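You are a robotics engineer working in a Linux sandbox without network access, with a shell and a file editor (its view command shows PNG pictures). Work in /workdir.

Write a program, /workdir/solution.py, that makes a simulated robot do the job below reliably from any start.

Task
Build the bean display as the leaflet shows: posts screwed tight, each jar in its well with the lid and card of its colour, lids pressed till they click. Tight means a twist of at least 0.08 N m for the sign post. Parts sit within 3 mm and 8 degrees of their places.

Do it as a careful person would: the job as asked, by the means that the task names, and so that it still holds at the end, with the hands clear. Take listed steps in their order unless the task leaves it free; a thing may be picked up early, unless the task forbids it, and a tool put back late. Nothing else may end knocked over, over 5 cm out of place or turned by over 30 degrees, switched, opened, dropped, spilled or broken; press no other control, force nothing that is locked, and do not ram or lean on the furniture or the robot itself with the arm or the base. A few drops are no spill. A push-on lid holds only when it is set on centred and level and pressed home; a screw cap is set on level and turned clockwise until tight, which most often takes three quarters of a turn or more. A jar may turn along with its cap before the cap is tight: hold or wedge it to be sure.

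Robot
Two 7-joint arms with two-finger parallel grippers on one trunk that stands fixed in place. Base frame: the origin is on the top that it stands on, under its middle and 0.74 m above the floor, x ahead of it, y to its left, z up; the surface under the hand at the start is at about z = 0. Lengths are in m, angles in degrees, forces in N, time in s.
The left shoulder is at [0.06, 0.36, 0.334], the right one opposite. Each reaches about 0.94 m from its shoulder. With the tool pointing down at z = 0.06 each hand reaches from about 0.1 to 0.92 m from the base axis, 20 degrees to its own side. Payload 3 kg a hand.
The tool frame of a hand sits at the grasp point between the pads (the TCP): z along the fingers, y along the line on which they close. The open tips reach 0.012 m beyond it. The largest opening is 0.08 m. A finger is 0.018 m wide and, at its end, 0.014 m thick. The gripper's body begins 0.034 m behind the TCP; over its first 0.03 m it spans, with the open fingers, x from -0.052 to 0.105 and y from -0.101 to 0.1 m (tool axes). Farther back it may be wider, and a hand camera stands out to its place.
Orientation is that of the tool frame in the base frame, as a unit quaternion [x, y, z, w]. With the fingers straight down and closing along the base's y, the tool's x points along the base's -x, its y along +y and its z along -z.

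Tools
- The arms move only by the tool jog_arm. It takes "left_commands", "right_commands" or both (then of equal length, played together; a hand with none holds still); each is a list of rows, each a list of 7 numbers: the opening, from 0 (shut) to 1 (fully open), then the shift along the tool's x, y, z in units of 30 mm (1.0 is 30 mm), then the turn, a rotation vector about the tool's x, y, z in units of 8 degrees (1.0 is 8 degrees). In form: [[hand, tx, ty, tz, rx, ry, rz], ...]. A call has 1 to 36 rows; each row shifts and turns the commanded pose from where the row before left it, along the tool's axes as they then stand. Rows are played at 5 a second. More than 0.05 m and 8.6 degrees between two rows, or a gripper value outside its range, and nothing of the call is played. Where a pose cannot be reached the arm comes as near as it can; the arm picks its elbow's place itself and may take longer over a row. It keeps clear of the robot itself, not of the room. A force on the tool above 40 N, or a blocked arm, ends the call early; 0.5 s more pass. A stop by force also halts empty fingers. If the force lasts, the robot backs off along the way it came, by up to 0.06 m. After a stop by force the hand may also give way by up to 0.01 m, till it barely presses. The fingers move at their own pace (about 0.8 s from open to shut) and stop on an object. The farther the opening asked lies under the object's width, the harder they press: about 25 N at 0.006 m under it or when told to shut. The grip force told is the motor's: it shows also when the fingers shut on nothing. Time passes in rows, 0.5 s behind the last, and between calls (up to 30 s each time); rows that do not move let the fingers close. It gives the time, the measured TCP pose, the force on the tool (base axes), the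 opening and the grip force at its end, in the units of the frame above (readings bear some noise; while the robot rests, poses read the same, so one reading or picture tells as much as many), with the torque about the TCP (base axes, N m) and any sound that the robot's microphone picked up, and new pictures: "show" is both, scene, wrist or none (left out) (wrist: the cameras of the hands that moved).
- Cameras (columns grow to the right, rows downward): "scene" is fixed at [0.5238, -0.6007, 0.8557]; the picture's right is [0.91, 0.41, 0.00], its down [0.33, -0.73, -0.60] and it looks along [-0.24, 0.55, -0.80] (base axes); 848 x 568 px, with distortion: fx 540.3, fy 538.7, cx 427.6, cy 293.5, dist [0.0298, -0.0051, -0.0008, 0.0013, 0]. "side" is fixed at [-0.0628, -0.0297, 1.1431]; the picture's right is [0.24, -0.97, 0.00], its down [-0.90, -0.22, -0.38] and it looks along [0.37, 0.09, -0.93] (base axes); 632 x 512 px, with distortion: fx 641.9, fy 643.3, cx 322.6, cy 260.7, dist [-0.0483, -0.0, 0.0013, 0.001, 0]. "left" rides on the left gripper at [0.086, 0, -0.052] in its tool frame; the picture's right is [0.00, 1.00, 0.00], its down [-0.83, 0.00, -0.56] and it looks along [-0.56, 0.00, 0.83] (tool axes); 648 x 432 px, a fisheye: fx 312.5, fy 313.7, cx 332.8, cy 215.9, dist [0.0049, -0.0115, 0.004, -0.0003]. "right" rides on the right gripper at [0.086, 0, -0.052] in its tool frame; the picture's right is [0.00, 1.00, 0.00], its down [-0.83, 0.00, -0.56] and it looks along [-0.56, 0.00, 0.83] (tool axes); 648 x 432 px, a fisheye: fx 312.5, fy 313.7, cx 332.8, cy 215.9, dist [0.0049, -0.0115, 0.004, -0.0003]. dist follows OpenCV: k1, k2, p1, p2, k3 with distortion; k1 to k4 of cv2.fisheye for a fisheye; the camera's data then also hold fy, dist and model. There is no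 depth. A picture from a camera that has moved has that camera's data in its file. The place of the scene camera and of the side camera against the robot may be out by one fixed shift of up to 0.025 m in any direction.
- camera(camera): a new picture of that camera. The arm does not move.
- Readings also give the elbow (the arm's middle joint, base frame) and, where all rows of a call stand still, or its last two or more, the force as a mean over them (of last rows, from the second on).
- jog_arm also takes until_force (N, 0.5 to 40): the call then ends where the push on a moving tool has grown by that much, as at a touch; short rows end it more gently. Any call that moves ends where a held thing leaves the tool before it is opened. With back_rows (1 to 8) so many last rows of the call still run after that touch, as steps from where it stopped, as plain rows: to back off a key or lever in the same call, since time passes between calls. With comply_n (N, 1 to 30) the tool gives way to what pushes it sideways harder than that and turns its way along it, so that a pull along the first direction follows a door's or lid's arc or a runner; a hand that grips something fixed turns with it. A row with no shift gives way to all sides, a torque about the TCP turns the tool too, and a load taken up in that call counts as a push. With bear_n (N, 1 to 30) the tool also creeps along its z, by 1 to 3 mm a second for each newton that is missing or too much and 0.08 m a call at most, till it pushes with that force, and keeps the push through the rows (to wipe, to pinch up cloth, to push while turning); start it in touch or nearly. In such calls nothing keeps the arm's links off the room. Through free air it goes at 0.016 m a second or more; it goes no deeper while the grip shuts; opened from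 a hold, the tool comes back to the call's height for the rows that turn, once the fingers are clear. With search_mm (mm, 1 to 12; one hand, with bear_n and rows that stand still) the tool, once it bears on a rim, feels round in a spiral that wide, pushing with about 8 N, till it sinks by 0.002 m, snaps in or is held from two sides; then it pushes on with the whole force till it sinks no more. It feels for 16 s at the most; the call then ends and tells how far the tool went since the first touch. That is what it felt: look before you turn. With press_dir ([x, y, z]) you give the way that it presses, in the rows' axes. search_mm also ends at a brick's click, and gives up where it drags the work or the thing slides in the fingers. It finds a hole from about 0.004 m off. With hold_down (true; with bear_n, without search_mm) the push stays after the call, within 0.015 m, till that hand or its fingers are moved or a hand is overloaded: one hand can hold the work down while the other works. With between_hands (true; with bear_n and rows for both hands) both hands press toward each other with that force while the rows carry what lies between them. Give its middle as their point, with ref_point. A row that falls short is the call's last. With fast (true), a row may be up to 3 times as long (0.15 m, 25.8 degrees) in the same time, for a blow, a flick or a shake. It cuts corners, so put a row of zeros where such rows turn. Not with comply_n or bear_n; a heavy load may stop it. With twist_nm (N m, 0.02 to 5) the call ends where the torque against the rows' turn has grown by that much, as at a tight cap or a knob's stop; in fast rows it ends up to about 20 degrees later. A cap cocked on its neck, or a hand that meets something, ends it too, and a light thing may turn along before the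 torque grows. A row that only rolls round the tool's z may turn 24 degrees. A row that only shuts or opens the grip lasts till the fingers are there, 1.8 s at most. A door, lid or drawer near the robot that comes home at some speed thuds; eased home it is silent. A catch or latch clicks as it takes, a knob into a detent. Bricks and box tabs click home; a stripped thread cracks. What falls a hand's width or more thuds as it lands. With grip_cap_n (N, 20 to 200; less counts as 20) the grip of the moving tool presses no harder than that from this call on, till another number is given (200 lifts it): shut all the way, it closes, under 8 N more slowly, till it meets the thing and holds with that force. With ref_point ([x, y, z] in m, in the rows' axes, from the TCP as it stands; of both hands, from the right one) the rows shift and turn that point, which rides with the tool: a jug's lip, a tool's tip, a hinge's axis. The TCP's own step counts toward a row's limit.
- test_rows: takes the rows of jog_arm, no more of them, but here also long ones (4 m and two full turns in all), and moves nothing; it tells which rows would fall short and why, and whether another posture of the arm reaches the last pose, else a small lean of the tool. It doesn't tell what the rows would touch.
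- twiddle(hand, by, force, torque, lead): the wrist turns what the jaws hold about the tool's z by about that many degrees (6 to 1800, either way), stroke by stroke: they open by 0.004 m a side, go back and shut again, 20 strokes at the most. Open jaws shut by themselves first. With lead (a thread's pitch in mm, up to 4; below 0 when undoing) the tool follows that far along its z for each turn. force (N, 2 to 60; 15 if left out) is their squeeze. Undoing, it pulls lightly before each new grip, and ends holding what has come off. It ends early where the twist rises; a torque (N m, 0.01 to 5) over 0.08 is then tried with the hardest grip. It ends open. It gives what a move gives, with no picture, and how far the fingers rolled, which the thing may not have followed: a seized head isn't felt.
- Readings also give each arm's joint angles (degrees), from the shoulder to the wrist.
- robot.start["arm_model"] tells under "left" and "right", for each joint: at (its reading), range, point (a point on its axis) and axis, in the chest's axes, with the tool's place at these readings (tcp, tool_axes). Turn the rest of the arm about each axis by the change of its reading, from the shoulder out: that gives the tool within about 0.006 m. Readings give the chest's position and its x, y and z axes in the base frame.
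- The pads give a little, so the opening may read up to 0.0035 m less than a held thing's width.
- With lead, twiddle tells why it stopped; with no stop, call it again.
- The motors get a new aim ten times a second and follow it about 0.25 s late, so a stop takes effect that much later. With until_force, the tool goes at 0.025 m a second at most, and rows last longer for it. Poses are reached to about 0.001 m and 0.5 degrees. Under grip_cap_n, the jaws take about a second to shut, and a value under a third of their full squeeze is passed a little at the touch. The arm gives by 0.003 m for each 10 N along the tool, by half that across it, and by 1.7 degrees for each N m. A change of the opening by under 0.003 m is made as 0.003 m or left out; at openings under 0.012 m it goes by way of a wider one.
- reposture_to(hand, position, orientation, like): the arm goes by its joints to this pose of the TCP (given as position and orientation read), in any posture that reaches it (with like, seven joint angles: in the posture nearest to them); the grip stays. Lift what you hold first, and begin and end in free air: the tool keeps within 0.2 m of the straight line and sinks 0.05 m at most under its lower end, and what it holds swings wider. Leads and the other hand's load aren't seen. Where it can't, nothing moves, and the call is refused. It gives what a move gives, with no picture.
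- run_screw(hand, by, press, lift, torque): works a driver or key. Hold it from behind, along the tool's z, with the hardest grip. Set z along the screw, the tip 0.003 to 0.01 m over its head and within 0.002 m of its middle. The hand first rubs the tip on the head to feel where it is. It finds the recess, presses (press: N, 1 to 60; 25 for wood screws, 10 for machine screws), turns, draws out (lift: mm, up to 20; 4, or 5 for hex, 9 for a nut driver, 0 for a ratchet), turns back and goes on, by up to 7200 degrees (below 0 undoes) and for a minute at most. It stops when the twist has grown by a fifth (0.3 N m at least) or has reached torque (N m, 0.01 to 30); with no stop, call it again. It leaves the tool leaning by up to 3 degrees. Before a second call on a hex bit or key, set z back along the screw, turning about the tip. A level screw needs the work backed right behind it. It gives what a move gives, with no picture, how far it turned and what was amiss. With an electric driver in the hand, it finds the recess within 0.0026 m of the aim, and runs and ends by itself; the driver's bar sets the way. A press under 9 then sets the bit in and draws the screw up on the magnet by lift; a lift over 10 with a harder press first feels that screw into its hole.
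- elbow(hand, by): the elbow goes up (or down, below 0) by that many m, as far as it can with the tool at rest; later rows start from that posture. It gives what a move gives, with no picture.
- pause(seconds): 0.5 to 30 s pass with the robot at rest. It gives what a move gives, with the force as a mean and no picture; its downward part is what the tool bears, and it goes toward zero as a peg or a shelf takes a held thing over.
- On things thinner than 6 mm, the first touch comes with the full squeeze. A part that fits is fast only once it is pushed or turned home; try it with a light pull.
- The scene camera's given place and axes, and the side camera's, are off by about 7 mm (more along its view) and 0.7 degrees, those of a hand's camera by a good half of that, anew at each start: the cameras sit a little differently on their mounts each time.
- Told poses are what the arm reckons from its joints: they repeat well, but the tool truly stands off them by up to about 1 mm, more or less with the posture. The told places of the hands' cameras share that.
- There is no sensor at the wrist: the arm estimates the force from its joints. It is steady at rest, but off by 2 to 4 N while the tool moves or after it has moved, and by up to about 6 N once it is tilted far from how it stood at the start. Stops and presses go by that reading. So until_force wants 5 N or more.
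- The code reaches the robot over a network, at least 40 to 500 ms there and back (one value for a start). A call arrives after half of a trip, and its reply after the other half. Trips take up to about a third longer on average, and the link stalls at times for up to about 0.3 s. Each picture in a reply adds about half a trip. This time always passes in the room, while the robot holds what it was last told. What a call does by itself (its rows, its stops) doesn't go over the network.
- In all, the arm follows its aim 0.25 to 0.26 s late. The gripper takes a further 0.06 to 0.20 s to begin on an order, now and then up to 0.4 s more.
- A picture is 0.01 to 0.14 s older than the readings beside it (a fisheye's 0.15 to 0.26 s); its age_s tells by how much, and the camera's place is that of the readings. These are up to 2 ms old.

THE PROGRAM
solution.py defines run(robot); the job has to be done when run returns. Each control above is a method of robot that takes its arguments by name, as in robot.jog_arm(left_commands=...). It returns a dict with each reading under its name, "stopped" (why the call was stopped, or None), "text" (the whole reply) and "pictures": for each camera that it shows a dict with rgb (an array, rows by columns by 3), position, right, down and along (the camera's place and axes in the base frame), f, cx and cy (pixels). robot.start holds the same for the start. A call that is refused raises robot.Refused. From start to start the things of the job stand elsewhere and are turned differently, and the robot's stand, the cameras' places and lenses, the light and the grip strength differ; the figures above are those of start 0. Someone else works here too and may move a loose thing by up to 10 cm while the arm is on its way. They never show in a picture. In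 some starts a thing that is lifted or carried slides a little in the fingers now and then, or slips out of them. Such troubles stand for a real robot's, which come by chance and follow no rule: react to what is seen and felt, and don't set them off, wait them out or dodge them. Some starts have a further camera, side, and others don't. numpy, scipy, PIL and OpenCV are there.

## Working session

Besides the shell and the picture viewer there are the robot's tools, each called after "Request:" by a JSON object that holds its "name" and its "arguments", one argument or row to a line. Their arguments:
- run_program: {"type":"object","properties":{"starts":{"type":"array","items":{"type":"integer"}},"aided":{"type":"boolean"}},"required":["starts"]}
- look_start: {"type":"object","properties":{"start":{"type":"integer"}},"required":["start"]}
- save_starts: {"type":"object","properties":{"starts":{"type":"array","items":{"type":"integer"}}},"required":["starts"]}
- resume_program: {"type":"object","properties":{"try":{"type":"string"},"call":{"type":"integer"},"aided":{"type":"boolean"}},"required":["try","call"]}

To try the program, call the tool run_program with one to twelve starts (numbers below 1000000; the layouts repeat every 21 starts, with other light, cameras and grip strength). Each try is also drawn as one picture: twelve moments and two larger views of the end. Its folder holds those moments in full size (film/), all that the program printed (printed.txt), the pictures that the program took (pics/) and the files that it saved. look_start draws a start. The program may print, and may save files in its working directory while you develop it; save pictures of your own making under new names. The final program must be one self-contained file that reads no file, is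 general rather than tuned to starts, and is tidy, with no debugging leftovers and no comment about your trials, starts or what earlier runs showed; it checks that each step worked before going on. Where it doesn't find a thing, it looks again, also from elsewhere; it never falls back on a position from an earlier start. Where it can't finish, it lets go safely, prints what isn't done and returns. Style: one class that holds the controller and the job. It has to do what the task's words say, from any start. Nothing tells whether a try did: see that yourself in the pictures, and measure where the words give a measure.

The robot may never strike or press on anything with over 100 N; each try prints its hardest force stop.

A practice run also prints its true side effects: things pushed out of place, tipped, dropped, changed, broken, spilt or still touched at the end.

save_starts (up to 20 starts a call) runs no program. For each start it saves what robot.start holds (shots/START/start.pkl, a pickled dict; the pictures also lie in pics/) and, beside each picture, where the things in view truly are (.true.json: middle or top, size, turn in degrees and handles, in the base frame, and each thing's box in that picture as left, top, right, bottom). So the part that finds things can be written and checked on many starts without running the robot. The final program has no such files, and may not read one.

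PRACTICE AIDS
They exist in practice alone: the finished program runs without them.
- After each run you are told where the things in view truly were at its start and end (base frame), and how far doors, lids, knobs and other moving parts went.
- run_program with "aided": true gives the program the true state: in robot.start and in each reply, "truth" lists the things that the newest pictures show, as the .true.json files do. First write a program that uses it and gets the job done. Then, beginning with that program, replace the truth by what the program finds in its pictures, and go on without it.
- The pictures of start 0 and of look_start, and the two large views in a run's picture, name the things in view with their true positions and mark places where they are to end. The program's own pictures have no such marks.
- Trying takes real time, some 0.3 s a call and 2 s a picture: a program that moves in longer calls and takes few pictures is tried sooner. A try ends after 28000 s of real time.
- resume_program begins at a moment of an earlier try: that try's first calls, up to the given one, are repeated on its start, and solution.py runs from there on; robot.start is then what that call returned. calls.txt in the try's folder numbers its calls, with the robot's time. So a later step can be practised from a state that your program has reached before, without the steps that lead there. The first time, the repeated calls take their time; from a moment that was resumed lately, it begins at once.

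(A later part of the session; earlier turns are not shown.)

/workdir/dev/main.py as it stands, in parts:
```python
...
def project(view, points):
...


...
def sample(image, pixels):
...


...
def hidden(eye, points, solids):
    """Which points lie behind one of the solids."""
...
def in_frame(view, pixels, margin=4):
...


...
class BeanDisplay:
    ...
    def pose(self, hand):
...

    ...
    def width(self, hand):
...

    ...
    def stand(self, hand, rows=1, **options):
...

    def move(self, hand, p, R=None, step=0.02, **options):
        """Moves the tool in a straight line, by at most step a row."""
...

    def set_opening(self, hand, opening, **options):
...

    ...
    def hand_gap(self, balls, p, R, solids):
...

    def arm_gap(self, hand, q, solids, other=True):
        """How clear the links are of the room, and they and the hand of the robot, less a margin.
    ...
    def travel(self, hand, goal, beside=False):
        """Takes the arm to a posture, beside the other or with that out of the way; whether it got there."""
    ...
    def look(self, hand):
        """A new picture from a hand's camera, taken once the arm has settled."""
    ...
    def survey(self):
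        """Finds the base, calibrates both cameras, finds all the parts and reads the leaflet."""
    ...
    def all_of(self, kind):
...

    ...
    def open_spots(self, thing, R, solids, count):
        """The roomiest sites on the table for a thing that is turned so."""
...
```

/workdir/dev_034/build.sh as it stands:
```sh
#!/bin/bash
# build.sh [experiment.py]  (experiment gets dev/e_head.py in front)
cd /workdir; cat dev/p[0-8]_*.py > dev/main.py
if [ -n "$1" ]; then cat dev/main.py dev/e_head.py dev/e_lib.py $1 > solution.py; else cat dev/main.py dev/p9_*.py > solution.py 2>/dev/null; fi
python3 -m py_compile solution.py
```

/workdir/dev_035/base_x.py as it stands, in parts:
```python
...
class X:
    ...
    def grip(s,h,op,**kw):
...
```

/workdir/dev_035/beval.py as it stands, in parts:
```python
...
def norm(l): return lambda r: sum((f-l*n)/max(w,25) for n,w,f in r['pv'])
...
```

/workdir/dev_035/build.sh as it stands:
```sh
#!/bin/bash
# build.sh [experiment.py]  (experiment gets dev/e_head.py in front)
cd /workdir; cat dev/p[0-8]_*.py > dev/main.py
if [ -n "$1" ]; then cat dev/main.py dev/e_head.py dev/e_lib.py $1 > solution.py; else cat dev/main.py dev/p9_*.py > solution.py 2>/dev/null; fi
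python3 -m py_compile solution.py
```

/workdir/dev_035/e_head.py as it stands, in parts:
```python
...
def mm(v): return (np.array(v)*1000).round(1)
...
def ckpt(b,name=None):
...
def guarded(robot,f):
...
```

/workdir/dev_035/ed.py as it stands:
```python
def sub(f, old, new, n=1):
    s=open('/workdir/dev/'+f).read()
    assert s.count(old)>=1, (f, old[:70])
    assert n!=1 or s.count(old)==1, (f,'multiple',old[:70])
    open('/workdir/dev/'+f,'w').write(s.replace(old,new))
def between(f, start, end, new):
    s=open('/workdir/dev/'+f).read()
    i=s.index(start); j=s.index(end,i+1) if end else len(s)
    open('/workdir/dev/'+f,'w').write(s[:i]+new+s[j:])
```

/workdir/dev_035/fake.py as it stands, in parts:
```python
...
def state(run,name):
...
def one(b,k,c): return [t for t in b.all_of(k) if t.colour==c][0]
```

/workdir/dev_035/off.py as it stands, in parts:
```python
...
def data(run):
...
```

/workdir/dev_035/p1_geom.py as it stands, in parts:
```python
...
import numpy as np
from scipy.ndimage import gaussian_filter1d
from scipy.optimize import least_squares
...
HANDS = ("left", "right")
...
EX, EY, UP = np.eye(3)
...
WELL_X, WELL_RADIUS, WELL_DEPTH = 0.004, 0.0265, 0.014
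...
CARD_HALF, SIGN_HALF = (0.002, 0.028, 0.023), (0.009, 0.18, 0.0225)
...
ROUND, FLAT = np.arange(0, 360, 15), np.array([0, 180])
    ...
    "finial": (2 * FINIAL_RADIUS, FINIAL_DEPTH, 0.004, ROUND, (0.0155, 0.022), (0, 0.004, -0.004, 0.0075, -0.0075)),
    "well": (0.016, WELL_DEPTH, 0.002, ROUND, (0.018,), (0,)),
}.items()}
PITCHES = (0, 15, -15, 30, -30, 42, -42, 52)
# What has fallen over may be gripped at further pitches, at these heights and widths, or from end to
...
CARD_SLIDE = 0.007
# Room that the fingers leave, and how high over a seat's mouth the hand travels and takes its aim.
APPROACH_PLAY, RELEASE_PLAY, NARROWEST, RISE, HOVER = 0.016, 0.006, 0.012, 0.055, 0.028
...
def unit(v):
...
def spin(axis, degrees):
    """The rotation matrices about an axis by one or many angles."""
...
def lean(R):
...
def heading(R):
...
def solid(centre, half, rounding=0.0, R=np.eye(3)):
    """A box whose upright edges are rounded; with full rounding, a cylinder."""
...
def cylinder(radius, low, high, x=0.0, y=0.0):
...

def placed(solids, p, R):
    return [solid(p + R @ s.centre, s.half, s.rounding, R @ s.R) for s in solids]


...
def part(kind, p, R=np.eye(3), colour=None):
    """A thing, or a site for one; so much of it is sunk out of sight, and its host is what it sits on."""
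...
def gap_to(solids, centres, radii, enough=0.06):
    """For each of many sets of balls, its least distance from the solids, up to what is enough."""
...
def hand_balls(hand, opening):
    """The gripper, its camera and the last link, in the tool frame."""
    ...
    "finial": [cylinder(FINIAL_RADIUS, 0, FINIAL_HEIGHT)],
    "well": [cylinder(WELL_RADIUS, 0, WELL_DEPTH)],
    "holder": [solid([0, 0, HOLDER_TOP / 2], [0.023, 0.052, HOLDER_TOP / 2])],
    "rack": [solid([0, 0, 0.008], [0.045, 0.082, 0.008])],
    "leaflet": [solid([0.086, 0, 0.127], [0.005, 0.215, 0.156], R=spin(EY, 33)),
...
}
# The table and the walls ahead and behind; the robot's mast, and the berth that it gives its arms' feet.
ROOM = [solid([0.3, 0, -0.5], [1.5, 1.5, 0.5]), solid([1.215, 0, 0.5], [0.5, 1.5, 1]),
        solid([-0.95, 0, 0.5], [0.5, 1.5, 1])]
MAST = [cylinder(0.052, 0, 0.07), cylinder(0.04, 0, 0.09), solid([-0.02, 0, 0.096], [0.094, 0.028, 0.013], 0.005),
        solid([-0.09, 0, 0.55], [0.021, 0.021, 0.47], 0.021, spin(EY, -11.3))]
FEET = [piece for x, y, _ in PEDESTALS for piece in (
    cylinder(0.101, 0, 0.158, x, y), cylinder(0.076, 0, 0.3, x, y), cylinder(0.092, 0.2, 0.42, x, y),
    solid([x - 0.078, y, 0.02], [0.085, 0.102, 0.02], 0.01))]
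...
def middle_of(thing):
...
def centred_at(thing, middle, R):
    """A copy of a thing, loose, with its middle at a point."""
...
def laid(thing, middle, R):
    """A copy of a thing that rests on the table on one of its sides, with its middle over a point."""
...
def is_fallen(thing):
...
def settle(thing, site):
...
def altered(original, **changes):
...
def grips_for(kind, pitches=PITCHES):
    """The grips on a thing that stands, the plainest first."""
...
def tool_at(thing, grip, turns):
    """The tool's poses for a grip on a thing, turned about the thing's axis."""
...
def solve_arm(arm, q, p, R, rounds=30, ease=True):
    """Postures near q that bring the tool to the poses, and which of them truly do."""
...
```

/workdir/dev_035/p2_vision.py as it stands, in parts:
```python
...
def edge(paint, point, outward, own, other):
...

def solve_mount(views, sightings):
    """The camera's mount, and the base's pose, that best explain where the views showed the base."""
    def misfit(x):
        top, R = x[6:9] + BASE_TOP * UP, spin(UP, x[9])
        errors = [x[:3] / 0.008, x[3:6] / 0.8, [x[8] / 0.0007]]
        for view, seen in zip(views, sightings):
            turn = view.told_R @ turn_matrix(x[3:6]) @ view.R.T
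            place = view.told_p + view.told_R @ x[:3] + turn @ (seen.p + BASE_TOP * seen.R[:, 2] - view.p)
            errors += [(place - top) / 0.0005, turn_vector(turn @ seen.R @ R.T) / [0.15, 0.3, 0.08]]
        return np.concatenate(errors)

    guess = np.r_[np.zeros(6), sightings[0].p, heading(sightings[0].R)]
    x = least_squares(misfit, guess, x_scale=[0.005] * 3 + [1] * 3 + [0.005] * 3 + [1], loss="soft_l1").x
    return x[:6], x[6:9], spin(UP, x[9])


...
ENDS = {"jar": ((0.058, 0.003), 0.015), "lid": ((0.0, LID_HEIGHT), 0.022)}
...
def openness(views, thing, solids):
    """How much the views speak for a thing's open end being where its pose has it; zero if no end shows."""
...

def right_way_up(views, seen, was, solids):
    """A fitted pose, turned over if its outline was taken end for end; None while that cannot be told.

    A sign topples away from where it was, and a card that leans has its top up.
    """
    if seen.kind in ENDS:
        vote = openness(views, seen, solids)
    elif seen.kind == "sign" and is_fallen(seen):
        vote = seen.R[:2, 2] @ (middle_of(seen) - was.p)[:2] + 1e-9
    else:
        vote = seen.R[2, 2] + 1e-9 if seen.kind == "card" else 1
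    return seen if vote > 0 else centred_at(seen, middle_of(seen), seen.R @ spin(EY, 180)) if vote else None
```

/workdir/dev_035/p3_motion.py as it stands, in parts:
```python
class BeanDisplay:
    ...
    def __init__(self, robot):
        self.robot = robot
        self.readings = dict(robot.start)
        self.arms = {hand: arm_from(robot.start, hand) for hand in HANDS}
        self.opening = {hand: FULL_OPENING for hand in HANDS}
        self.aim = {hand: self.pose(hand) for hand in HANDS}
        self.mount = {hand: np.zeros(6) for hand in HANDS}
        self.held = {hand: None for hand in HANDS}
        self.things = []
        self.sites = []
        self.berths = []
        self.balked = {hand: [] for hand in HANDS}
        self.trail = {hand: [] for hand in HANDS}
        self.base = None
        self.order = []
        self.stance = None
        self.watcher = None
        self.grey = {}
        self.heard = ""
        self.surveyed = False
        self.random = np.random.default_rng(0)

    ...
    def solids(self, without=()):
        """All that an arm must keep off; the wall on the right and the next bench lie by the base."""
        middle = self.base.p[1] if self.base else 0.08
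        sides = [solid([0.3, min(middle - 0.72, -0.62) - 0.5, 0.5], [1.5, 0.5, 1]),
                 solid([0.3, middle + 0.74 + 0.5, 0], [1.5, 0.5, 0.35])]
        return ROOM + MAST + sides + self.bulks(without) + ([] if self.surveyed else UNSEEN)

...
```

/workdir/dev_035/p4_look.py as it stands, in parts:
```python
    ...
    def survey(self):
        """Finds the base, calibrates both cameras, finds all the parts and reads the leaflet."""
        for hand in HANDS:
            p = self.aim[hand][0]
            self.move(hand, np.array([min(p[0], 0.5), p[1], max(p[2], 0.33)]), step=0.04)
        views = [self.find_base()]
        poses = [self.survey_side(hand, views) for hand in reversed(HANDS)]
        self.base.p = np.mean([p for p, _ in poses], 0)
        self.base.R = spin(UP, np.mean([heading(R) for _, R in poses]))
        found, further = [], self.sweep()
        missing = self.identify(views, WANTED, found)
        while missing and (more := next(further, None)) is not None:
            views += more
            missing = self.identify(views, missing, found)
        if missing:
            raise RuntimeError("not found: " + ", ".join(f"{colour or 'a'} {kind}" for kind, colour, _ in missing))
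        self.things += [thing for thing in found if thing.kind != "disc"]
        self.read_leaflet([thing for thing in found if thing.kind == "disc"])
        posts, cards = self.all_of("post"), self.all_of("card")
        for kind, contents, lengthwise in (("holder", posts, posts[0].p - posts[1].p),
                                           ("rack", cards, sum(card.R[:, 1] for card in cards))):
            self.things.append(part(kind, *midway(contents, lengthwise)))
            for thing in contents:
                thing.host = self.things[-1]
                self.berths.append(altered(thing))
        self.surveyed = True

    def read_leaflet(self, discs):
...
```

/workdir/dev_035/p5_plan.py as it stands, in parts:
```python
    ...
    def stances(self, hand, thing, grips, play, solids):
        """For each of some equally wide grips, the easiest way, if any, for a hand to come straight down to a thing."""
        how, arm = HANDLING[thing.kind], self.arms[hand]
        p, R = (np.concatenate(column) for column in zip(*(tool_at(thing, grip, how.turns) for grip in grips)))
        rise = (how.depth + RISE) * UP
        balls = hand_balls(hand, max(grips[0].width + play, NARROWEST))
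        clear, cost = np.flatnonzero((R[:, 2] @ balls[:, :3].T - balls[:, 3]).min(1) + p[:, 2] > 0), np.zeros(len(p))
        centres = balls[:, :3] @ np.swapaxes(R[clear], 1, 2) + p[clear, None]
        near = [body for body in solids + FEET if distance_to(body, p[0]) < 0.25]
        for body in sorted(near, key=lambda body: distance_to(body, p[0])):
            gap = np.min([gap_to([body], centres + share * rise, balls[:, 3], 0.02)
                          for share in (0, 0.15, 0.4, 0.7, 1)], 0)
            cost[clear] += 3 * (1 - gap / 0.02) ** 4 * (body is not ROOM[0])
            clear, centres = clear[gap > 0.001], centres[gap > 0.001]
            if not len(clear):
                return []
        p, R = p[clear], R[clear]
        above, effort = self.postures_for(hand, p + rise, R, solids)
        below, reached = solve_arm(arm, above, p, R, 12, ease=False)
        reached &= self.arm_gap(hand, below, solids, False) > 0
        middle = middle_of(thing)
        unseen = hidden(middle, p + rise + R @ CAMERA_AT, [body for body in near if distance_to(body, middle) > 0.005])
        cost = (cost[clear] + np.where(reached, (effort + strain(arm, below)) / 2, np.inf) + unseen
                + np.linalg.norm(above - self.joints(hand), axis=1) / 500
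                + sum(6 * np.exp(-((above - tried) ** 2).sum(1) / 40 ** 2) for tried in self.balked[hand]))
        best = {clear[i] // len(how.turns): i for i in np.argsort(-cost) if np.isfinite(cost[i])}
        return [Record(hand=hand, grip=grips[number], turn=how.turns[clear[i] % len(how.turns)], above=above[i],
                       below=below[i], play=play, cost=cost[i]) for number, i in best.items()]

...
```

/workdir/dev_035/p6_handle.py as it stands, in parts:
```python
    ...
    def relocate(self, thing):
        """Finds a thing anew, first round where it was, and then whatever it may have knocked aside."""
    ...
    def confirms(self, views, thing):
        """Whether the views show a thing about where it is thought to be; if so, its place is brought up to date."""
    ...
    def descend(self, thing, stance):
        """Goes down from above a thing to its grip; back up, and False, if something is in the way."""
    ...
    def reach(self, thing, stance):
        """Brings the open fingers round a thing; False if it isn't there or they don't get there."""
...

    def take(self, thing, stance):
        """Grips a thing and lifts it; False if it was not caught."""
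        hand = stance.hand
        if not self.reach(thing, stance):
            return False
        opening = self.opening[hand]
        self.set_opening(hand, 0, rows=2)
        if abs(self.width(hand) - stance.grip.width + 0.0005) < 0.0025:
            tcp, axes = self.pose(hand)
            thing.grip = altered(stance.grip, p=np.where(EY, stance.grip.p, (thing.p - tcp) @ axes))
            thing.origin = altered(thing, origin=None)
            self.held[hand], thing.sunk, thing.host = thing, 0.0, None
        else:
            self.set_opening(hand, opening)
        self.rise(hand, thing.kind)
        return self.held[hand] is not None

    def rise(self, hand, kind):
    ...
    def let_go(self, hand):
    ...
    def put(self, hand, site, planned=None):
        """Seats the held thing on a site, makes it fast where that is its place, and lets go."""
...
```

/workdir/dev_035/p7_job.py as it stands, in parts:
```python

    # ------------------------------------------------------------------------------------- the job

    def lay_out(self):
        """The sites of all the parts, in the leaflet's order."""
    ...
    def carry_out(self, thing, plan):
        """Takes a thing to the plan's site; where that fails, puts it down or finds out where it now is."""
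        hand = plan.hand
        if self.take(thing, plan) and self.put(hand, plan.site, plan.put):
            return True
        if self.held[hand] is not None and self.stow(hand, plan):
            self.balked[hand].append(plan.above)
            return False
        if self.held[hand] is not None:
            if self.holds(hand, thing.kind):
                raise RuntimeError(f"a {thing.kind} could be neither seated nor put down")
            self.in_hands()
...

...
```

```bash
cd /workdir; cat dev/off.py | head -40; cat dev/fake.py | head -40; cat dev/res.sh; cat dev/show.py
```

```text
import sys;sys.path.insert(0,'/workdir/dev')
from main import *
import pickle,glob,time
from truth import truth
from mont import mont
np.set_printoptions(precision=2,suppress=True,linewidth=200)
def mkview(s,mount=np.zeros(6),grey=None):
    pic=s['pic'];h=s['cam'];rd=s['read']
    rgb=pic['rgb'].astype(np.float32)
    if grey is None:
        c=rgb[20:280:4,80:570:4].reshape(-1,3)+1;grey=np.median(c/c[:,1:2],0)
    R=Rotation.from_matrix(np.array([pic['right'],pic['down'],pic['along']]).T).as_matrix()
    tp,tR=np.array(rd[h+'_position']),Rotation.from_quat(rd[h+'_orientation']).as_matrix()
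    grey=grey.astype(np.float32)
    return Record(hand=h,rgb=pic['rgb'],p=pic['position']+R@mount[:3],R=R@turn_matrix(mount[3:]),told_p=pic['position'],told_R=R,lens=np.r_[pic['dist'][::-1],1],focal=np.array([pic['f'],pic['fy']]),centre=np.array([pic['cx'],pic['cy']]),maps=paint_maps(rgb/grey),solids=placed(hand_solids(rd[h+'_width']),tp,tR)+FEET+MAST,grey=grey)
def draw(v,things,solids=[],scale=2,reach=2):
    im=cv2.resize(np.clip(v.rgb,0,255).astype(np.uint8),None,fx=scale,fy=scale,interpolation=cv2.INTER_CUBIC)
    for t in things:
        rows,n=showing(v,t,solids)
        if len(rows)<2: continue
        off,sure,_=find_edges(v,t,rows,reach)
        uv=project(v,OUTLINES[t.kind].point[rows]@t.R.T+t.p)
        for u,o,s in zip(uv,off,sure):
            cv2.circle(im,tuple((((u+.5)*scale-.5)*16).astype(int)),16,(0,255,255) if s>.4 and abs(o)<1.5 else (255,0,255),-1,cv2.LINE_AA,4)
    return im
def rec(kind,p,yaw=0,colour=None): return part(kind,p,spin(UP,yaw),colour)

def load(f):
    S=pickle.load(open(f,'rb'));V=[];greys={}
    for s in S:
        v=mkview(s,grey=greys.get(s['cam']));greys[s['cam']]=v.grey;v.tag=s['tag'];v.truth=s['truth'];V.append(v)
    return V
def calib(V,verbose=False):
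    first=[v for v in V if v.tag in('first','survey 2')][0] if V[0].tag!='first' else V[0]
    base=find_bar([first],'base','wood',BASE_HALF,BASE_TOP);out=[]
    for h in HANDS:
        W=[v for v in V if v.hand==h]
        if not W: continue
        G=[fit([v],base,free(.02,.02,.02,2,2,3),(14,8,4,2.5,2),[]) for v in W]
        use=[(v,g) for v,g in zip(W,G) if g.match>.7 and g.cover>.6]
from off import *
class Fake:
    class Refused(Exception): pass
    def __init__(s,st):
        s.start=pickle.load(open(f'/workdir/shots/{st}/start.pkl','rb'))
def world(st):
    b=BeanDisplay(Fake(st));T=truths(st)
    sg=[t for t in T if t[0]=='sign'][0][2]
    b.base=part('base',[0.255 if sg[0]>.34 else .205,0.03-0.05*round((0.03-sg[1])/.05),0]);b.things=[b.base]
    lids=list(COLOURS)
    for k,c,p,yaw in T:
        if k=='post':
            d=spin(UP,yaw)@EX
            b.things+=[part('post',np.r_[p[:2],.018]),part('post',np.r_[p[:2],.018]+.06*d)]
        elif k=='lid': b.things.append(part(k,p*[1,1,0],colour=lids.pop()))
        elif k=='card': b.things.append(part(k,np.r_[p[:2],.005],spin(UP,yaw+90),c))
        elif k=='sign': b.things.append(part(k,p*[1,1,0],spin(UP,yaw+90)))
        else: b.things.append(part(k,p*[1,1,0],colour=c))
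    posts, cards = b.all_of("post"), b.all_of("card")
    b.things += [part("holder", *midway(posts, posts[0].p - posts[1].p)),part("rack", *midway(cards, sum(card.R[:, 1] for card in cards))),part('leaflet',[b.base.p[0]+.245,b.base.p[1],0])]
    for t in posts: t.host=b.all_of('holder')[0]
    for t in cards: t.host=b.all_of('rack')[0]
    b.surveyed=True;b.order=list(COLOURS)
    return b,T
def steps(b):
    for t,y in zip(b.all_of('post'),(HOLE_Y,-HOLE_Y)): yield t,b.site('post',None,HOLE_X,y,BASE_TOP)
    for k,x,z in (('jar',WELL_X,BASE_TOP-WELL_DEPTH),('lid',WELL_X,BASE_TOP-WELL_DEPTH+JAR_HEIGHT-LID_DEPTH),('card',SLOT_X,BASE_TOP-SLOT_DEPTH)):
        for c,y in zip(b.order,STATIONS): yield [t for t in b.all_of(k) if t.colour==c][0],b.site(k,c,x,y,z)
    yield b.all_of('sign')[0],b.site('sign',None,HOLE_X,0,BASE_TOP+WOOD)
    for t,y in zip(b.all_of('finial'),(HOLE_Y,-HOLE_Y)): yield t,b.site('finial',None,HOLE_X,y,BASE_TOP+WOOD+PIN-FINIAL_DEPTH)
def pitch_of(g): return round(np.degrees(np.arcsin(-g.R[0,2])))

def state(run,name):
    n,d=pickle.load(open(f'/workdir/runs/{run}/ck_{name}.pkl','rb'))
    b=BeanDisplay.__new__(BeanDisplay);b.__dict__.update(d);b.random=np.random.default_rng(0);return b
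def one(b,k,c): return [t for t in b.all_of(k) if t.colour==c][0]
#!/bin/bash
# res.sh run ckptname exp.py : builds solution.py with the checkpoint embedded
cd /workdir; dev/build.sh $3
python3 - <<P
import base64,zlib,pickle
raw=open('runs/$1/ck_$2.pkl','rb').read()
open('solution.py','a').write('\nSTATE=%r\n'%base64.b64encode(zlib.compress(raw)).decode())
print('resume at call',pickle.loads(raw)[0])
P
from off import *
# show.py run idx... : raw views with outline overlay of things near the hand
D,V=data(sys.argv[1]);ims=[]
for i in sys.argv[2:]:
    bare=i.endswith('r');v=V[int(i.rstrip('r'))]
    b=BeanDisplay.__new__(BeanDisplay);b.things=v.things;b.held={h:None for h in HANDS}
    im=cv2.resize(np.clip(v.rgb*1.15,0,255).astype(np.uint8),None,fx=1.25,fy=1.25,interpolation=cv2.INTER_CUBIC)
    for t in [] if bare else v.things:
        if t.kind in OUTLINES and np.linalg.norm(t.p-v.p)<.35:
            rows,n=showing(v,t,b.bulks([t]))
            if len(rows)>5:
                off,sure,_=find_edges(v,t,rows,2.5)
                for u,o,s in zip(project(v,OUTLINES[t.kind].point[rows]@t.R.T+t.p),off,sure):
                    cv2.circle(im,tuple((((u+.5)*1.25-.5)*16).astype(int)),10,(0,255,255) if s>.4 and abs(o)<1.5 else (255,0,255),-1,cv2.LINE_AA,4)
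    cv2.putText(im,f'{i} call {v.tag} {v.hand}',(5,20),0,.6,(255,255,0),1);ims.append(im)
sheet(ims,min(2,len(ims)))
```

```bash
cd /workdir && sed -n '/^def data/,/^def /p' dev/off.py | head -30; cat > dev/t.py <<'E'
from off import *
xs=np.arange(-0.2,0.0,0.001)
for run in sys.argv[1:]:
    D,V=data(run)
    grid=np.stack(np.meshgrid(xs,np.arange(-.7,.45,.02),[0]),-1)[:,:,0]
    tot=np.zeros(len(xs));cnt=np.zeros(len(xs))+1e-6;sg=np.zeros(len(xs))
    for v in V:
        px=project(v,grid);ok=in_frame(v,px)&(np.linalg.norm(grid-v.p,axis=-1)<.6)
        ok[ok]=~hidden(v.p,grid[ok],v.solids)
        g=gaussian_filter1d(sample(v.rgb,px).sum(2),1.5,axis=1,order=1)
        tot+=(np.minimum(np.abs(g),8)*ok).sum(0);cnt+=ok.sum(0);sg+=(g*ok).sum(0)
    s=tot/cnt;i=s.argmax();th=V[-1].things
    first=[v for v in V if len(v.things)>5][0].things
    print(run,'edge',xs[i].round(3),s[i].round(1),'median',np.median(s).round(1),'grad',(sg/cnt)[i].round(1),'base',first[0].p.round(3).tolist(),'leaflet',[t.p.round(3).tolist() for t in th if t.kind=='leaflet'])
E
python3 dev/t.py 036_start93 036_start86 031_start66 034_start75 034_start77 034_start79 034_start81 034_start83
```

```text
def data(run):
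    D=raw(run);V=[]
    for s in D['shots']:
        s['pic']['rgb']=cv2.imdecode(s['pic']['rgb'],1)
        v=mkview(s,D['mount'][s['cam']],D['grey'][s['cam']]);v.tag=s['tag'];v.truth=s['truth'];v.read=s['read'];v.things=pickle.loads(s['things']);v.held={h:None if i is None else v.things[i] for h,i in s['held'].items()};V.append(v)
    return D,V
036_start93 edge -0.137 6.6 median 1.3 grad -3.3 base [0.205, -0.07, 0.0] leaflet [[0.462, -0.047, 0.0]]
036_start86 edge -0.09 7.4 median 1.5 grad -17.0 base [0.254, -0.17, 0.0] leaflet [[0.486, -0.145, 0.0]]
031_start66 edge -0.139 6.7 median 1.3 grad 0.5 base [0.205, -0.12, -0.0] leaflet [[0.448, -0.072, 0.0]]
034_start75 edge -0.089 7.2 median 1.5 grad -11.8 base [0.255, -0.17, 0.0] leaflet [[0.518, -0.214, 0.0]]
034_start77 edge -0.088 6.0 median 1.7 grad -2.9 base [0.255, -0.17, -0.0] leaflet [[0.512, -0.207, 0.0]]
034_start79 edge -0.087 6.4 median 1.5 grad -5.9 base [0.255, -0.17, -0.0] leaflet [[0.503, -0.162, 0.0]]
034_start81 edge -0.087 7.0 median 1.2 grad -10.4 base [0.255, -0.07, 0.0] leaflet [[0.518, -0.062, 0.0]]
034_start83 edge -0.088 6.7 median 1.6 grad -9.2 base [0.255, 0.03, 0.0] leaflet [[0.498, 0.094, 0.0]]
```

```bash
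cd /workdir && cat > dev/t.py <<'E'
from ed import *
sub('p1_geom.py','''    "well": (0.016, WELL_DEPTH, 0.002, ROUND, (0.018,), (0,)),
''','''    "well": (0.016, WELL_DEPTH, 0.002, ROUND, (0.018,), (0,)),
    "face": (0.016, 0.0, 0.0, FLAT, (0.0,), (0,)),
''')
sub('p1_geom.py','''# Room that the fingers leave,''','''# A card that lies flat is pressed so far from its bottom and dragged until so much of it juts out over the
# table's edge. The fingers go down so far beyond it, and tip it up by this angle as they shut.
FACE, DRAG_FORCE, JUT, BEYOND, SCOOP = 0.02, 6, 0.018, 0.014, 30
# Room that the fingers leave,''')
sub('p1_geom.py','''# The table and the walls ahead and behind; the robot's mast, and the berth that it gives its arms' feet.
ROOM = [solid([0.3, 0, -0.5], [1.5, 1.5, 0.5]), solid([1.215, 0, 0.5], [0.5, 1.5, 1]),
        solid([-0.95, 0, 0.5], [0.5, 1.5, 1])]
''','''# The walls ahead and behind; the robot's mast, and the berth that it gives its arms' feet.
WALLS = [solid([1.215, 0, 0.5], [0.5, 1.5, 1]), solid([-0.95, 0, 0.5], [0.5, 1.5, 1])]
''')
sub('p3_motion.py','return ROOM + MAST + sides','return [self.table] + WALLS + MAST + sides')
sub('p3_motion.py','''        self.base = None
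''','''        self.base = None
        self.table = table_from(-1.0)
''')
sub('p1_geom.py','''def placed(solids''','''def table_from(edge):
    return altered(solid([edge + 1, 0, -0.5], [1, 1.5, 0.5]), edge=edge)


def placed(solids''')
sub('p5_plan.py','''        clear, cost = np.flatnonzero((R[:, 2] @ balls[:, :3].T - balls[:, 3]).min(1) + p[:, 2] > 0), np.zeros(len(p))
''','''        lowest = (R[:, 2] @ balls[:, :3].T - balls[:, 3]).min(1) + p[:, 2]
        clear, cost = np.flatnonzero((lowest > 0) | (p[:, 0] < self.table.edge)), np.zeros(len(p))
''')
sub('p5_plan.py','(body is not ROOM[0])','(body is not self.table)')
sub('p2_vision.py','''def solve_mount(views''','''def find_table_edge(views):
    """Where the table ends behind the robot: the line across it along which the views change most."""
    grid = np.moveaxis(np.mgrid[-0.25:-0.02:0.001, -0.7:0.7:0.01, :1], 0, -1)[:, :, 0]
    total, count = 0.0, 20.0
    for view in views:
        pixels = project(view, grid)
        seen = in_frame(view, pixels, 8) & (np.linalg.norm(grid - view.p, axis=-1) < 0.7)
        seen[seen] = ~hidden(view.p, grid[seen], view.solids)
        change = np.linalg.norm(gaussian_filter1d(sample(view.rgb, pixels), 1.5, axis=0, order=1), axis=2)
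        total, count = total + (seen * np.sqrt(change)).sum(1), count + seen.sum(1)
    return grid[np.argmax(total / count), 0, 0]


def solve_mount(views''')
sub('p4_look.py','''        self.surveyed = True
''','''        self.table = table_from(find_table_edge(views))
        self.surveyed = True
''')
sub('p2_vision.py','''def right_way_up(views''','''def lettering(views, card, solids):
    """How much the views speak for a card's name being at the top of its pose; zero if no face shows."""
    band, vote = np.moveaxis(np.mgrid[:1, -0.018:0.018:0.001, 0.005:0.016:0.001], 0, -1)[0], 0.0
    for view in views:
        facing = unit(view.p - middle_of(card)) @ card.R[:, 0]
        middle = middle_of(card) + np.sign(facing) * CARD_HALF[0] * card.R[:, 0]
        points = (middle + np.array([band, -band]) @ card.R.T).reshape(2, -1, 3)
        pixels = project(view, points)
        seen = np.all([in_frame(view, some) & ~hidden(view.p, half, view.solids + solids)
                       for some, half in zip(pixels, points)], 0)
        if abs(facing) > 0.35 and np.linalg.norm(view.p - middle) < 0.4 and seen.mean() > 0.4:
            upper, lower = sample(view.rgb, pixels)[:, seen].std(1).sum(1)
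            vote += np.log((upper + 1) / (lower + 1))
    return vote


def right_way_up(views''')
between('p2_vision.py','''    A sign topples away from''',None,'''    A sign topples away from where it was, and a card that leans mostly has its top up.
    """
    if seen.kind in ENDS:
        vote = openness(views, seen, solids)
    elif seen.kind == "card":
        vote = lettering(views, seen, solids) + round(2 * seen.R[2, 2])
    elif seen.kind == "sign" and is_fallen(seen):
        vote = seen.R[:2, 2] @ (middle_of(seen) - was.p)[:2] + 1e-9
    else:
        vote = 1
    return seen if vote > 0 else centred_at(seen, middle_of(seen), seen.R @ spin(EY, 180)) if vote else None
''')
E
python3 dev/t.py && dev/build.sh && grep -n ROOM dev/p[0-9]*.py; cat > dev/t2.py <<'E'
from off import *
for run in sys.argv[1:]:
    D,V=data(run);n=sum(len(v.things)<3 for v in V)
    print(run,n,find_table_edge(V[:n]).round(4),(find_table_edge(V[:n])-[v for v in V if len(v.things)>5][0].things[0].p[0]).round(4))
E
python3 dev/t2.py 036_start93 036_start86 031_start66 034_start{75,76,77,78,79,80,81,82,83,84}
```

```text
036_start93 19 -0.137 -0.3422
036_start86 19 -0.089 -0.3435
031_start66 19 -0.138 -0.3427
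034_start75 19 -0.089 -0.3436
034_start76 19 -0.089 -0.3438
034_start77 19 -0.088 -0.343
034_start78 19 -0.087 -0.3426
034_start79 19 -0.088 -0.3432
034_start80 19 -0.089 -0.3442
034_start81 19 -0.088 -0.3431
034_start82 19 -0.088 -0.3432
034_start83 19 -0.088 -0.343
034_start84 19 -0.09 -0.3444
```

```bash
cd /workdir && cat > dev/t.py <<'E'
from ed import *
sub('p1_geom.py','from scipy.ndimage import gaussian_filter1d','from scipy.ndimage import gaussian_filter1d, minimum_filter')
sub('p6_handle.py','''    def take(self, thing, stance):
        """Grips a thing and lifts it; False if it was not caught."""
        hand = stance.hand
        if not self.reach(thing, stance):
            return False
        opening = self.opening[hand]
''','''    def take(self, thing, stance):
        """Grips the thing between the fingers and lifts it; False if it was not caught."""
        hand, opening = stance.hand, self.opening[stance.hand]
''')
sub('p7_job.py','''        if self.take(thing, plan) and self.put(''','''        if self.reach(thing, plan) and self.take(thing, plan) and self.put(''')
sub('p7_job.py','''
    # ------------------------------------------------------------------------------------- the job
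''','''
    # ------------------------------------------------------------------------ a card that lies flat

    def route_to_edge(self, start, solids):
        """Points a centimetre apart on a roomy way over the table to its edge behind the robot."""
        grid = np.moveaxis(np.mgrid[0:0.8:0.01, -0.55:0.551:0.01, :1], 0, -1)[:, :, 0]
        grid += [self.table.edge + 2 * CARD_HALF[2] - JUT - FACE, self.base.p[1], start[2]]
        room = gap_to(solids[1:] + FEET, grid.reshape(-1, 1, 3), np.zeros(1), 0.13).reshape(grid.shape[:2])
        effort = 1 + (0.07 / np.maximum(room, 0.02)) ** 4
        ahead = np.where(grid[..., 0] == grid[0, 0, 0], effort, np.inf)
        for _ in range(200):
            ahead = np.minimum.reduce([ahead, *(minimum_filter(ahead, size) + length * effort
                                                for size, length in (((1, 3), 1), ((3, 1), 1), (3, 1.41)))])
        cells = np.moveaxis(np.indices(room.shape), 0, -1).reshape(-1, 2)
        way = [np.linalg.norm(grid - start, axis=-1).argmin()]
        while cells[way[-1], 0] > 0:
            way.append(np.where(np.abs(cells - cells[way[-1]]).max(1) == 1, ahead.ravel(), np.inf).argmin())
        return grid.reshape(-1, 3)[way]

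    def stroke(self, face, way, turn, solids):
        """A stance from which the fingertips can drag a card some way along, turning it, and where the tool ends."""
        grips = [altered(grip, R=grip.R @ R) for grip in grips_for("face") for R in spin(UP, range(0, 180, 20))]
        stances = [stance for hand in HANDS for stance in self.stances(hand, face, grips, 0, solids)]
        shares, rises = np.r_[0:1:15j, 1, 1], np.r_[np.zeros(15), RISE / 2, RISE]
        for count, turned in itertools.product((14, 8, 4), (np.clip(turn, -60, 60), np.clip(turn, -25, 25), 0)):
            for stance in sorted(stances, key=lambda stance: stance.cost + stance.grip.cost):
                hand, (p, R) = stance.hand, tool_at(face, stance.grip, stance.turn + turned * shares)
                p += np.outer(shares, way[:count][-1] - face.p) + np.outer(rises, UP)
                if self.hand_gap(hand_balls(hand, stance.grip.width), p, R, solids).min() > 0.002:
                    q, reached = solve_arm(self.arms[hand], np.tile(stance.below, (len(p), 1)), p, R, 12, ease=False)
                    if reached.all() and self.arm_gap(hand, q, solids, False).min() > 0:
                        return stance, p[-3], R[-3]
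        raise RuntimeError("a card lies flat where it cannot be slid away")

    def shove(self, card):
        """Drags a flat card by its face toward the table's edge, which it is to reach with its top ahead."""
        face = part("face", card.p + FACE * card.R[:, 2] + CARD_HALF[0] * UP)
        solids, turn = self.solids([card]), 180 - heading(card.R[:, ::-1]) % 360
        way = self.route_to_edge(face.p, solids)
        if abs(turn) > 12 or len(way) > 9:
            way = way[:-5] if len(way) > 9 else way[-1:] + 0.1 * EX
        stance, p, R = self.stroke(face, way, turn, solids)
        hand, expected = stance.hand, card.p
        self.set_opening(hand, stance.grip.width)
        if not self.travel(hand, stance.above):
            return self.balked[hand].append(stance.above)
        if self.confirms([self.look(hand)], card) and self.descend(altered(face, p=face.p + card.p - expected), stance):
            pressing = {"bear_n": DRAG_FORCE, "press_dir": (-UP @ R).tolist()}
            self.stand(hand, 6, **pressing)
            start, axes = self.pose(hand)
            self.move(hand, np.r_[p[:2], self.aim[hand][0][2]], R, step=0.006, **pressing)
            turned = spin(UP, heading(self.pose(hand)[1] @ axes.T))
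            card.p, card.R = self.pose(hand)[0] + turned @ (card.p - start), turned @ card.R
            self.rise(hand, "face")
        if not self.confirms([self.look(hand)], card):
            self.relocate(card)

    def scoop(self, card):
        """Takes a card that juts out over the table's edge by its faces; returns the hand that holds it, or None."""
        tipped = altered(card, p=card.p + BEYOND * card.R[:, 2],
                         R=spin(UP, heading(card.R[:, ::-1])) @ spin(EY, 90 - SCOOP))
        stances = [stance for hand in HANDS
                   for stance in self.stances(hand, tipped, grips_for("card")[:1], 0.066, self.solids())]
        for stance in sorted(stances, key=lambda stance: stance.cost):
            hand = stance.hand
            self.set_opening(hand, stance.grip.width + stance.play)
            if self.travel(hand, stance.above) and self.descend(tipped, stance):
                self.move(hand, self.aim[hand][0] + card.p - tipped.p, step=0.004, until_force=9)
                return hand if self.take(card, stance) else None
        return None

    def salvage(self, card):
        """Stands a card that lies flat in a free seat. It would buckle if it were taken by its edges."""
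        for _ in range(16):
            top = card.p + 2 * CARD_HALF[2] * card.R[:, 2]
            if abs(self.table.edge - JUT - top[0]) > 0.003 or card.R[0, 2] > -0.97:
                self.shove(card)
            else:
                return self.scoop(card)

    # ------------------------------------------------------------------------------------- the job
''')
E
python3 dev/t.py && cat > dev/e_card.py <<'E'
def drop_card(b,colour,at,yaw):
    card=[c for c in b.all_of('card') if c.colour==colour][0]
    site=part('card',at,spin(UP,yaw)@spin(EY,20),colour)
    plan=b.plan(card,site,b.solids([card]));h=plan.hand
    assert b.reach(card,plan) and b.take(card,plan) and b.travel(h,plan.put.above)
    b.move(h,b.aim[h][0]-.04*UP)
    b.let_go(h);card.p=card.p*[1,1,0]
    return card
def tr(b,card):
    c=middle_of(card);T=[u for u in b.readings.get('truth') or [] if u['name'].endswith('card')]
    if T: u=min(T,key=lambda u:np.linalg.norm(u['centre']-c));return f'TRUE{mm(u["centre"]-c)}'
def run(robot):
    def f(b):
        if not b.surveyed:
            b.survey();b.lay_out();print('edge',b.table.edge)
            x=b.open_spots(b.all_of('lid')[0],np.eye(3),b.solids(),12);x=min(x,key=lambda s:np.linalg.norm(s.p-[.18,-.2,0]))
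            drop_card(b,'green',x.p+.005*UP,40);ckpt(b,'flat')
        card=[c for c in b.all_of('card') if c.colour=='green'][0]
        b.relocate(card)
        shove=b.shove
        def s(card):
            print('SHOVE from',mm(middle_of(card)),heading(card.R[:,::-1]).round(),tr(b,card));shove(card)
        b.shove=s
        stroke=b.stroke
        def k(face,way,turn,solids):
            r=stroke(face,way,turn,solids);st,p,R=r;p0,R0=tool_at(face,st.grip,st.turn)
            print('  stroke',st.hand,'pitch',round(180-lean(R)),'by',mm(p-p0),'turn',heading(R@R0.T).round(),'cpu',round(time.process_time()));return r
        b.stroke=k
        print('SALVAGE',b.salvage(card),b.width('left'),b.width('right'))
        for h in HANDS: b.look(h)
    guarded(robot,f)
E
dev/build.sh dev/e_card.py
```

```text
(no output)
```

Request:
{"name": "run_program", "arguments": {
  "starts": [13],
  "aided": true
}}

```text
start 13: the program ran to its end; ended at 177 s after 76 calls; force stops 0; side effects: none; picture: runs/040_start13/film.png
truly, at the start (base frame, m): house blend jar middle [0.509, 0.275, 0.031], turned -98.0 degrees; house blend card middle [0.31, -0.359, 0.028], turned -90.0 degrees; highland coffee jar middle [0.089, -0.038, 0.031], turned 169.0 degrees; highland coffee card middle [0.31, -0.279, 0.028], turned -90.0 degrees; filter coffee jar middle [0.319, 0.236, 0.031], turned -143.0 degrees; filter coffee card middle [0.366, -0.359, 0.028], turned -90.0 degrees; valley coffee jar middle [0.066, 0.187, 0.031], turned -122.0 degrees; valley coffee card middle [0.366, -0.279, 0.028], turned -90.0 degrees; brass finial middle [0.485, 0.022, 0.013], turned 95.0 degrees; brass finial middle [0.206, 0.257, 0.013], turned 137.0 degrees; header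 sign middle [0.387, -0.034, 0.023], turned -91.0 degrees; jar lid middle [0.491, -0.339, 0.008], turned -136.0 degrees; jar lid middle [0.451, -0.082, 0.008], turned -129.0 degrees; jar lid middle [0.217, -0.303, 0.008], turned -55.0 degrees; jar lid middle [0.277, -0.502, 0.008], turned -155.0 degrees; sign post middle [0.41, 0.268, 0.09], turned -81.0 degrees
truly, at the end (base frame, m): house blend jar middle [0.509, 0.275, 0.031], turned -98.0 degrees; house blend card middle [0.31, -0.359, 0.028], turned -90.0 degrees; highland coffee jar middle [0.089, -0.038, 0.031], turned 169.0 degrees; highland coffee card middle [0.144, -0.121, 0.002], turned 111.0 degrees; filter coffee jar middle [0.319, 0.236, 0.031], turned -143.0 degrees; filter coffee card middle [0.366, -0.359, 0.028], turned -90.0 degrees; valley coffee jar middle [0.066, 0.187, 0.031], turned -122.0 degrees; valley coffee card middle [0.366, -0.279, 0.028], turned -90.0 degrees; brass finial middle [0.485, 0.022, 0.013], turned 95.0 degrees; brass finial middle [0.206, 0.257, 0.013], turned 137.0 degrees; header sign middle [0.387, -0.034, 0.023], turned -91.0 degrees; jar lid middle [0.491, -0.339, 0.008], turned -136.0 degrees; jar lid middle [0.451, -0.082, 0.008], turned -129.0 degrees; jar lid middle [0.217, -0.303, 0.008], turned -55.0 degrees; jar lid middle [0.277, -0.502, 0.008], turned -155.0 degrees; sign post middle [0.41, 0.268, 0.09], turned -81.0 degrees
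KeyError: 'face'
23 pics; 76 calls; cpu 40 clock 177.2 MB 319
```

```bash
cd /workdir && grep -v " review " runs/040_start13/log.txt | cut -c1-150 | grep -v "m0.0\|m0.1" | head -70
```

```text
edge -0.09
      #19 confirms green card m0.98 c1.00 d[ 0.3 -2.2  0. ] r[ 0.    0.   -0.22]
-- ckpt flat    RELOCATE green card
   FOUND [ 0.9 11.2  2. ] lean 90.0 0.0
SHOVE from [ 143.6 -120.5    2. ] 20.0 TRUE[ 0.4 -0.5 -0. ]
Traceback (most recent call last):
  File "solution.py", line 2237, in guarded
    try: f(b)
         ~^^^
  File "solution.py", line 2270, in f
    print('SALVAGE',b.salvage(card),b.width('left'),b.width('right'))
                    ~~~~~~~~~^^^^^^
  File "solution.py", line 1897, in salvage
    self.shove(card)
    ~~~~~~~~~~^^^^^^
  File "solution.py", line 2263, in s
    print('SHOVE from',mm(middle_of(card)),heading(card.R[:,::-1]).round(),tr(b,card));shove(card)
                                                                                       ~~~~~^^^^^^
  File "solution.py", line 1862, in shove
    stance, p, R = self.stroke(face, way, turn, solids)
                   ~~~~~~~~~~~^^^^^^^^^^^^^^^^^^^^^^^^^
  File "solution.py", line 2267, in k
    r=stroke(face,way,turn,solids);st,p,R=r;p0,R0=tool_at(face,st.grip,st.turn)
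  File "solution.py", line 1843, in stroke
    stances = [stance for hand in HANDS for stance in self.stances(hand, face, grips, 0, solids)]
                                                      ~~~~~~~~~~~~^^^^^^^^^^^^^^^^^^^^^^^^^^^^^^
  File "solution.py", line 1420, in stances
    middle = middle_of(thing)
  File "solution.py", line 266, in middle_of
    return thing.p + thing.R @ BULK[thing.kind][-1].centre
                               ~~~~^^^^^^^^^^^^
KeyError: 'face'
```

```bash
cd /workdir && cat > dev/t.py <<'E'
from ed import *
sub('p1_geom.py','''    "well": [cylinder(WELL_RADIUS, 0, WELL_DEPTH)],
''','''    "well": [cylinder(WELL_RADIUS, 0, WELL_DEPTH)],
    "face": [cylinder(CARD_HALF[2], 0, 0)],
''')
E
python3 dev/t.py && dev/build.sh && cat > dev/ksim.py <<'E'
from fake import *
def kin(b,card,verbose=True):
    "perfect drags"
    b.set_opening=lambda *a,**k:None;stroke=b.stroke;log=[]
    class Done(Exception): pass
    def k(face,way,turn,solids):
        t0=time.time();st,p,R=stroke(face,way,turn,solids);p0,R0=tool_at(face,st.grip,st.turn);T=R@R0.T
        card.p,card.R=p+T@(card.p-p0),T@card.R
        log.append(f'{st.hand[0]}{180-lean(R):.0f}>{(middle_of(card)[:2]*100).round().astype(int).tolist()}@{heading(card.R[:,::-1]):.0f}({time.time()-t0:.0f}s)');raise Done
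    b.stroke=k;shove=b.shove
    def s(c):
        try: shove(c)
        except Done: pass
    b.shove=s
    def tv(h,q,*a): log.append('SCOOP '+h);raise Done
    b.travel=tv
    try: b.salvage(card);log.append('NO END')
    except Done: pass
    except RuntimeError as e: log.append('FAIL')
    return log
if __name__=='__main__':
    b=state('040_start13','flat');c=one(b,'card','green');settle(c,laid(c,np.array([.144,-.12,0]),spin(UP,20)@spin(EY,90)))
    print(kin(b,c))
E
python3 dev/ksim.py
```

```text
['l15>[1, -15]@80(1s)', 'r15>[-3, -15]@105(1s)', 'r15>[2, -14]@130(1s)', 'r15>[-4, -15]@-180(0s)', 'r15>[-8, -14]@-180(1s)', 'SCOOP right']
```

```bash
cd /workdir && dev/res.sh 040_start13 flat dev/e_card.py
```

```text
resume at call 68
```

Request:
{"name": "resume_program", "arguments": {
  "try": "040_start13",
  "call": 68,
  "aided": true
}}

```text
start 13: the program ran to its end; ended at 409 s after 219 calls; force stops 0; side effects: none; picture: runs/041_start13/film.png
truly, at the start (base frame, m): house blend jar middle [0.509, 0.275, 0.031], turned -98.0 degrees; house blend card middle [0.31, -0.359, 0.028], turned -90.0 degrees; highland coffee jar middle [0.089, -0.038, 0.031], turned 169.0 degrees; highland coffee card middle [0.31, -0.279, 0.028], turned -90.0 degrees; filter coffee jar middle [0.319, 0.236, 0.031], turned -143.0 degrees; filter coffee card middle [0.366, -0.359, 0.028], turned -90.0 degrees; valley coffee jar middle [0.066, 0.187, 0.031], turned -122.0 degrees; valley coffee card middle [0.366, -0.279, 0.028], turned -90.0 degrees; brass finial middle [0.485, 0.022, 0.013], turned 95.0 degrees; brass finial middle [0.206, 0.257, 0.013], turned 137.0 degrees; header sign middle [0.387, -0.034, 0.023], turned -91.0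 degrees; jar lid middle [0.491, -0.339, 0.008], turned -136.0 degrees; jar lid middle [0.451, -0.082, 0.008], turned -129.0 degrees; jar lid middle [0.217, -0.303, 0.008], turned -55.0 degrees; jar lid middle [0.277, -0.502, 0.008], turned -155.0 degrees; sign post middle [0.41, 0.268, 0.09], turned -81.0 degrees
truly, at the end (base frame, m): house blend jar middle [0.509, 0.275, 0.031], turned -98.0 degrees; house blend card middle [0.31, -0.359, 0.028], turned -90.0 degrees; highland coffee jar middle [0.089, -0.038, 0.031], turned 169.0 degrees; highland coffee card middle [0.074, -0.171, 0.002], turned 134.0 degrees; filter coffee jar middle [0.319, 0.236, 0.031], turned -143.0 degrees; filter coffee card middle [0.366, -0.359, 0.028], turned -90.0 degrees; valley coffee jar middle [0.066, 0.187, 0.031], turned -122.0 degrees; valley coffee card middle [0.366, -0.279, 0.028], turned -90.0 degrees; brass finial middle [0.485, 0.022, 0.013], turned 95.0 degrees; brass finial middle [0.206, 0.257, 0.013], turned 137.0 degrees; header sign middle [0.387, -0.034, 0.023], turned -91.0 degrees; jar lid middle [0.491, -0.339, 0.008], turned -136.0 degrees; jar lid middle [0.451, -0.082, 0.008], turned -129.0 degrees; jar lid middle [0.217, -0.303, 0.008], turned -55.0 degrees; jar lid middle [0.277, -0.502, 0.008], turned -155.0 degrees; sign post middle [0.41, 0.268, 0.09], turned -81.0 degrees
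17 pics; 161 calls; cpu 56 clock 408.8 MB 151
```

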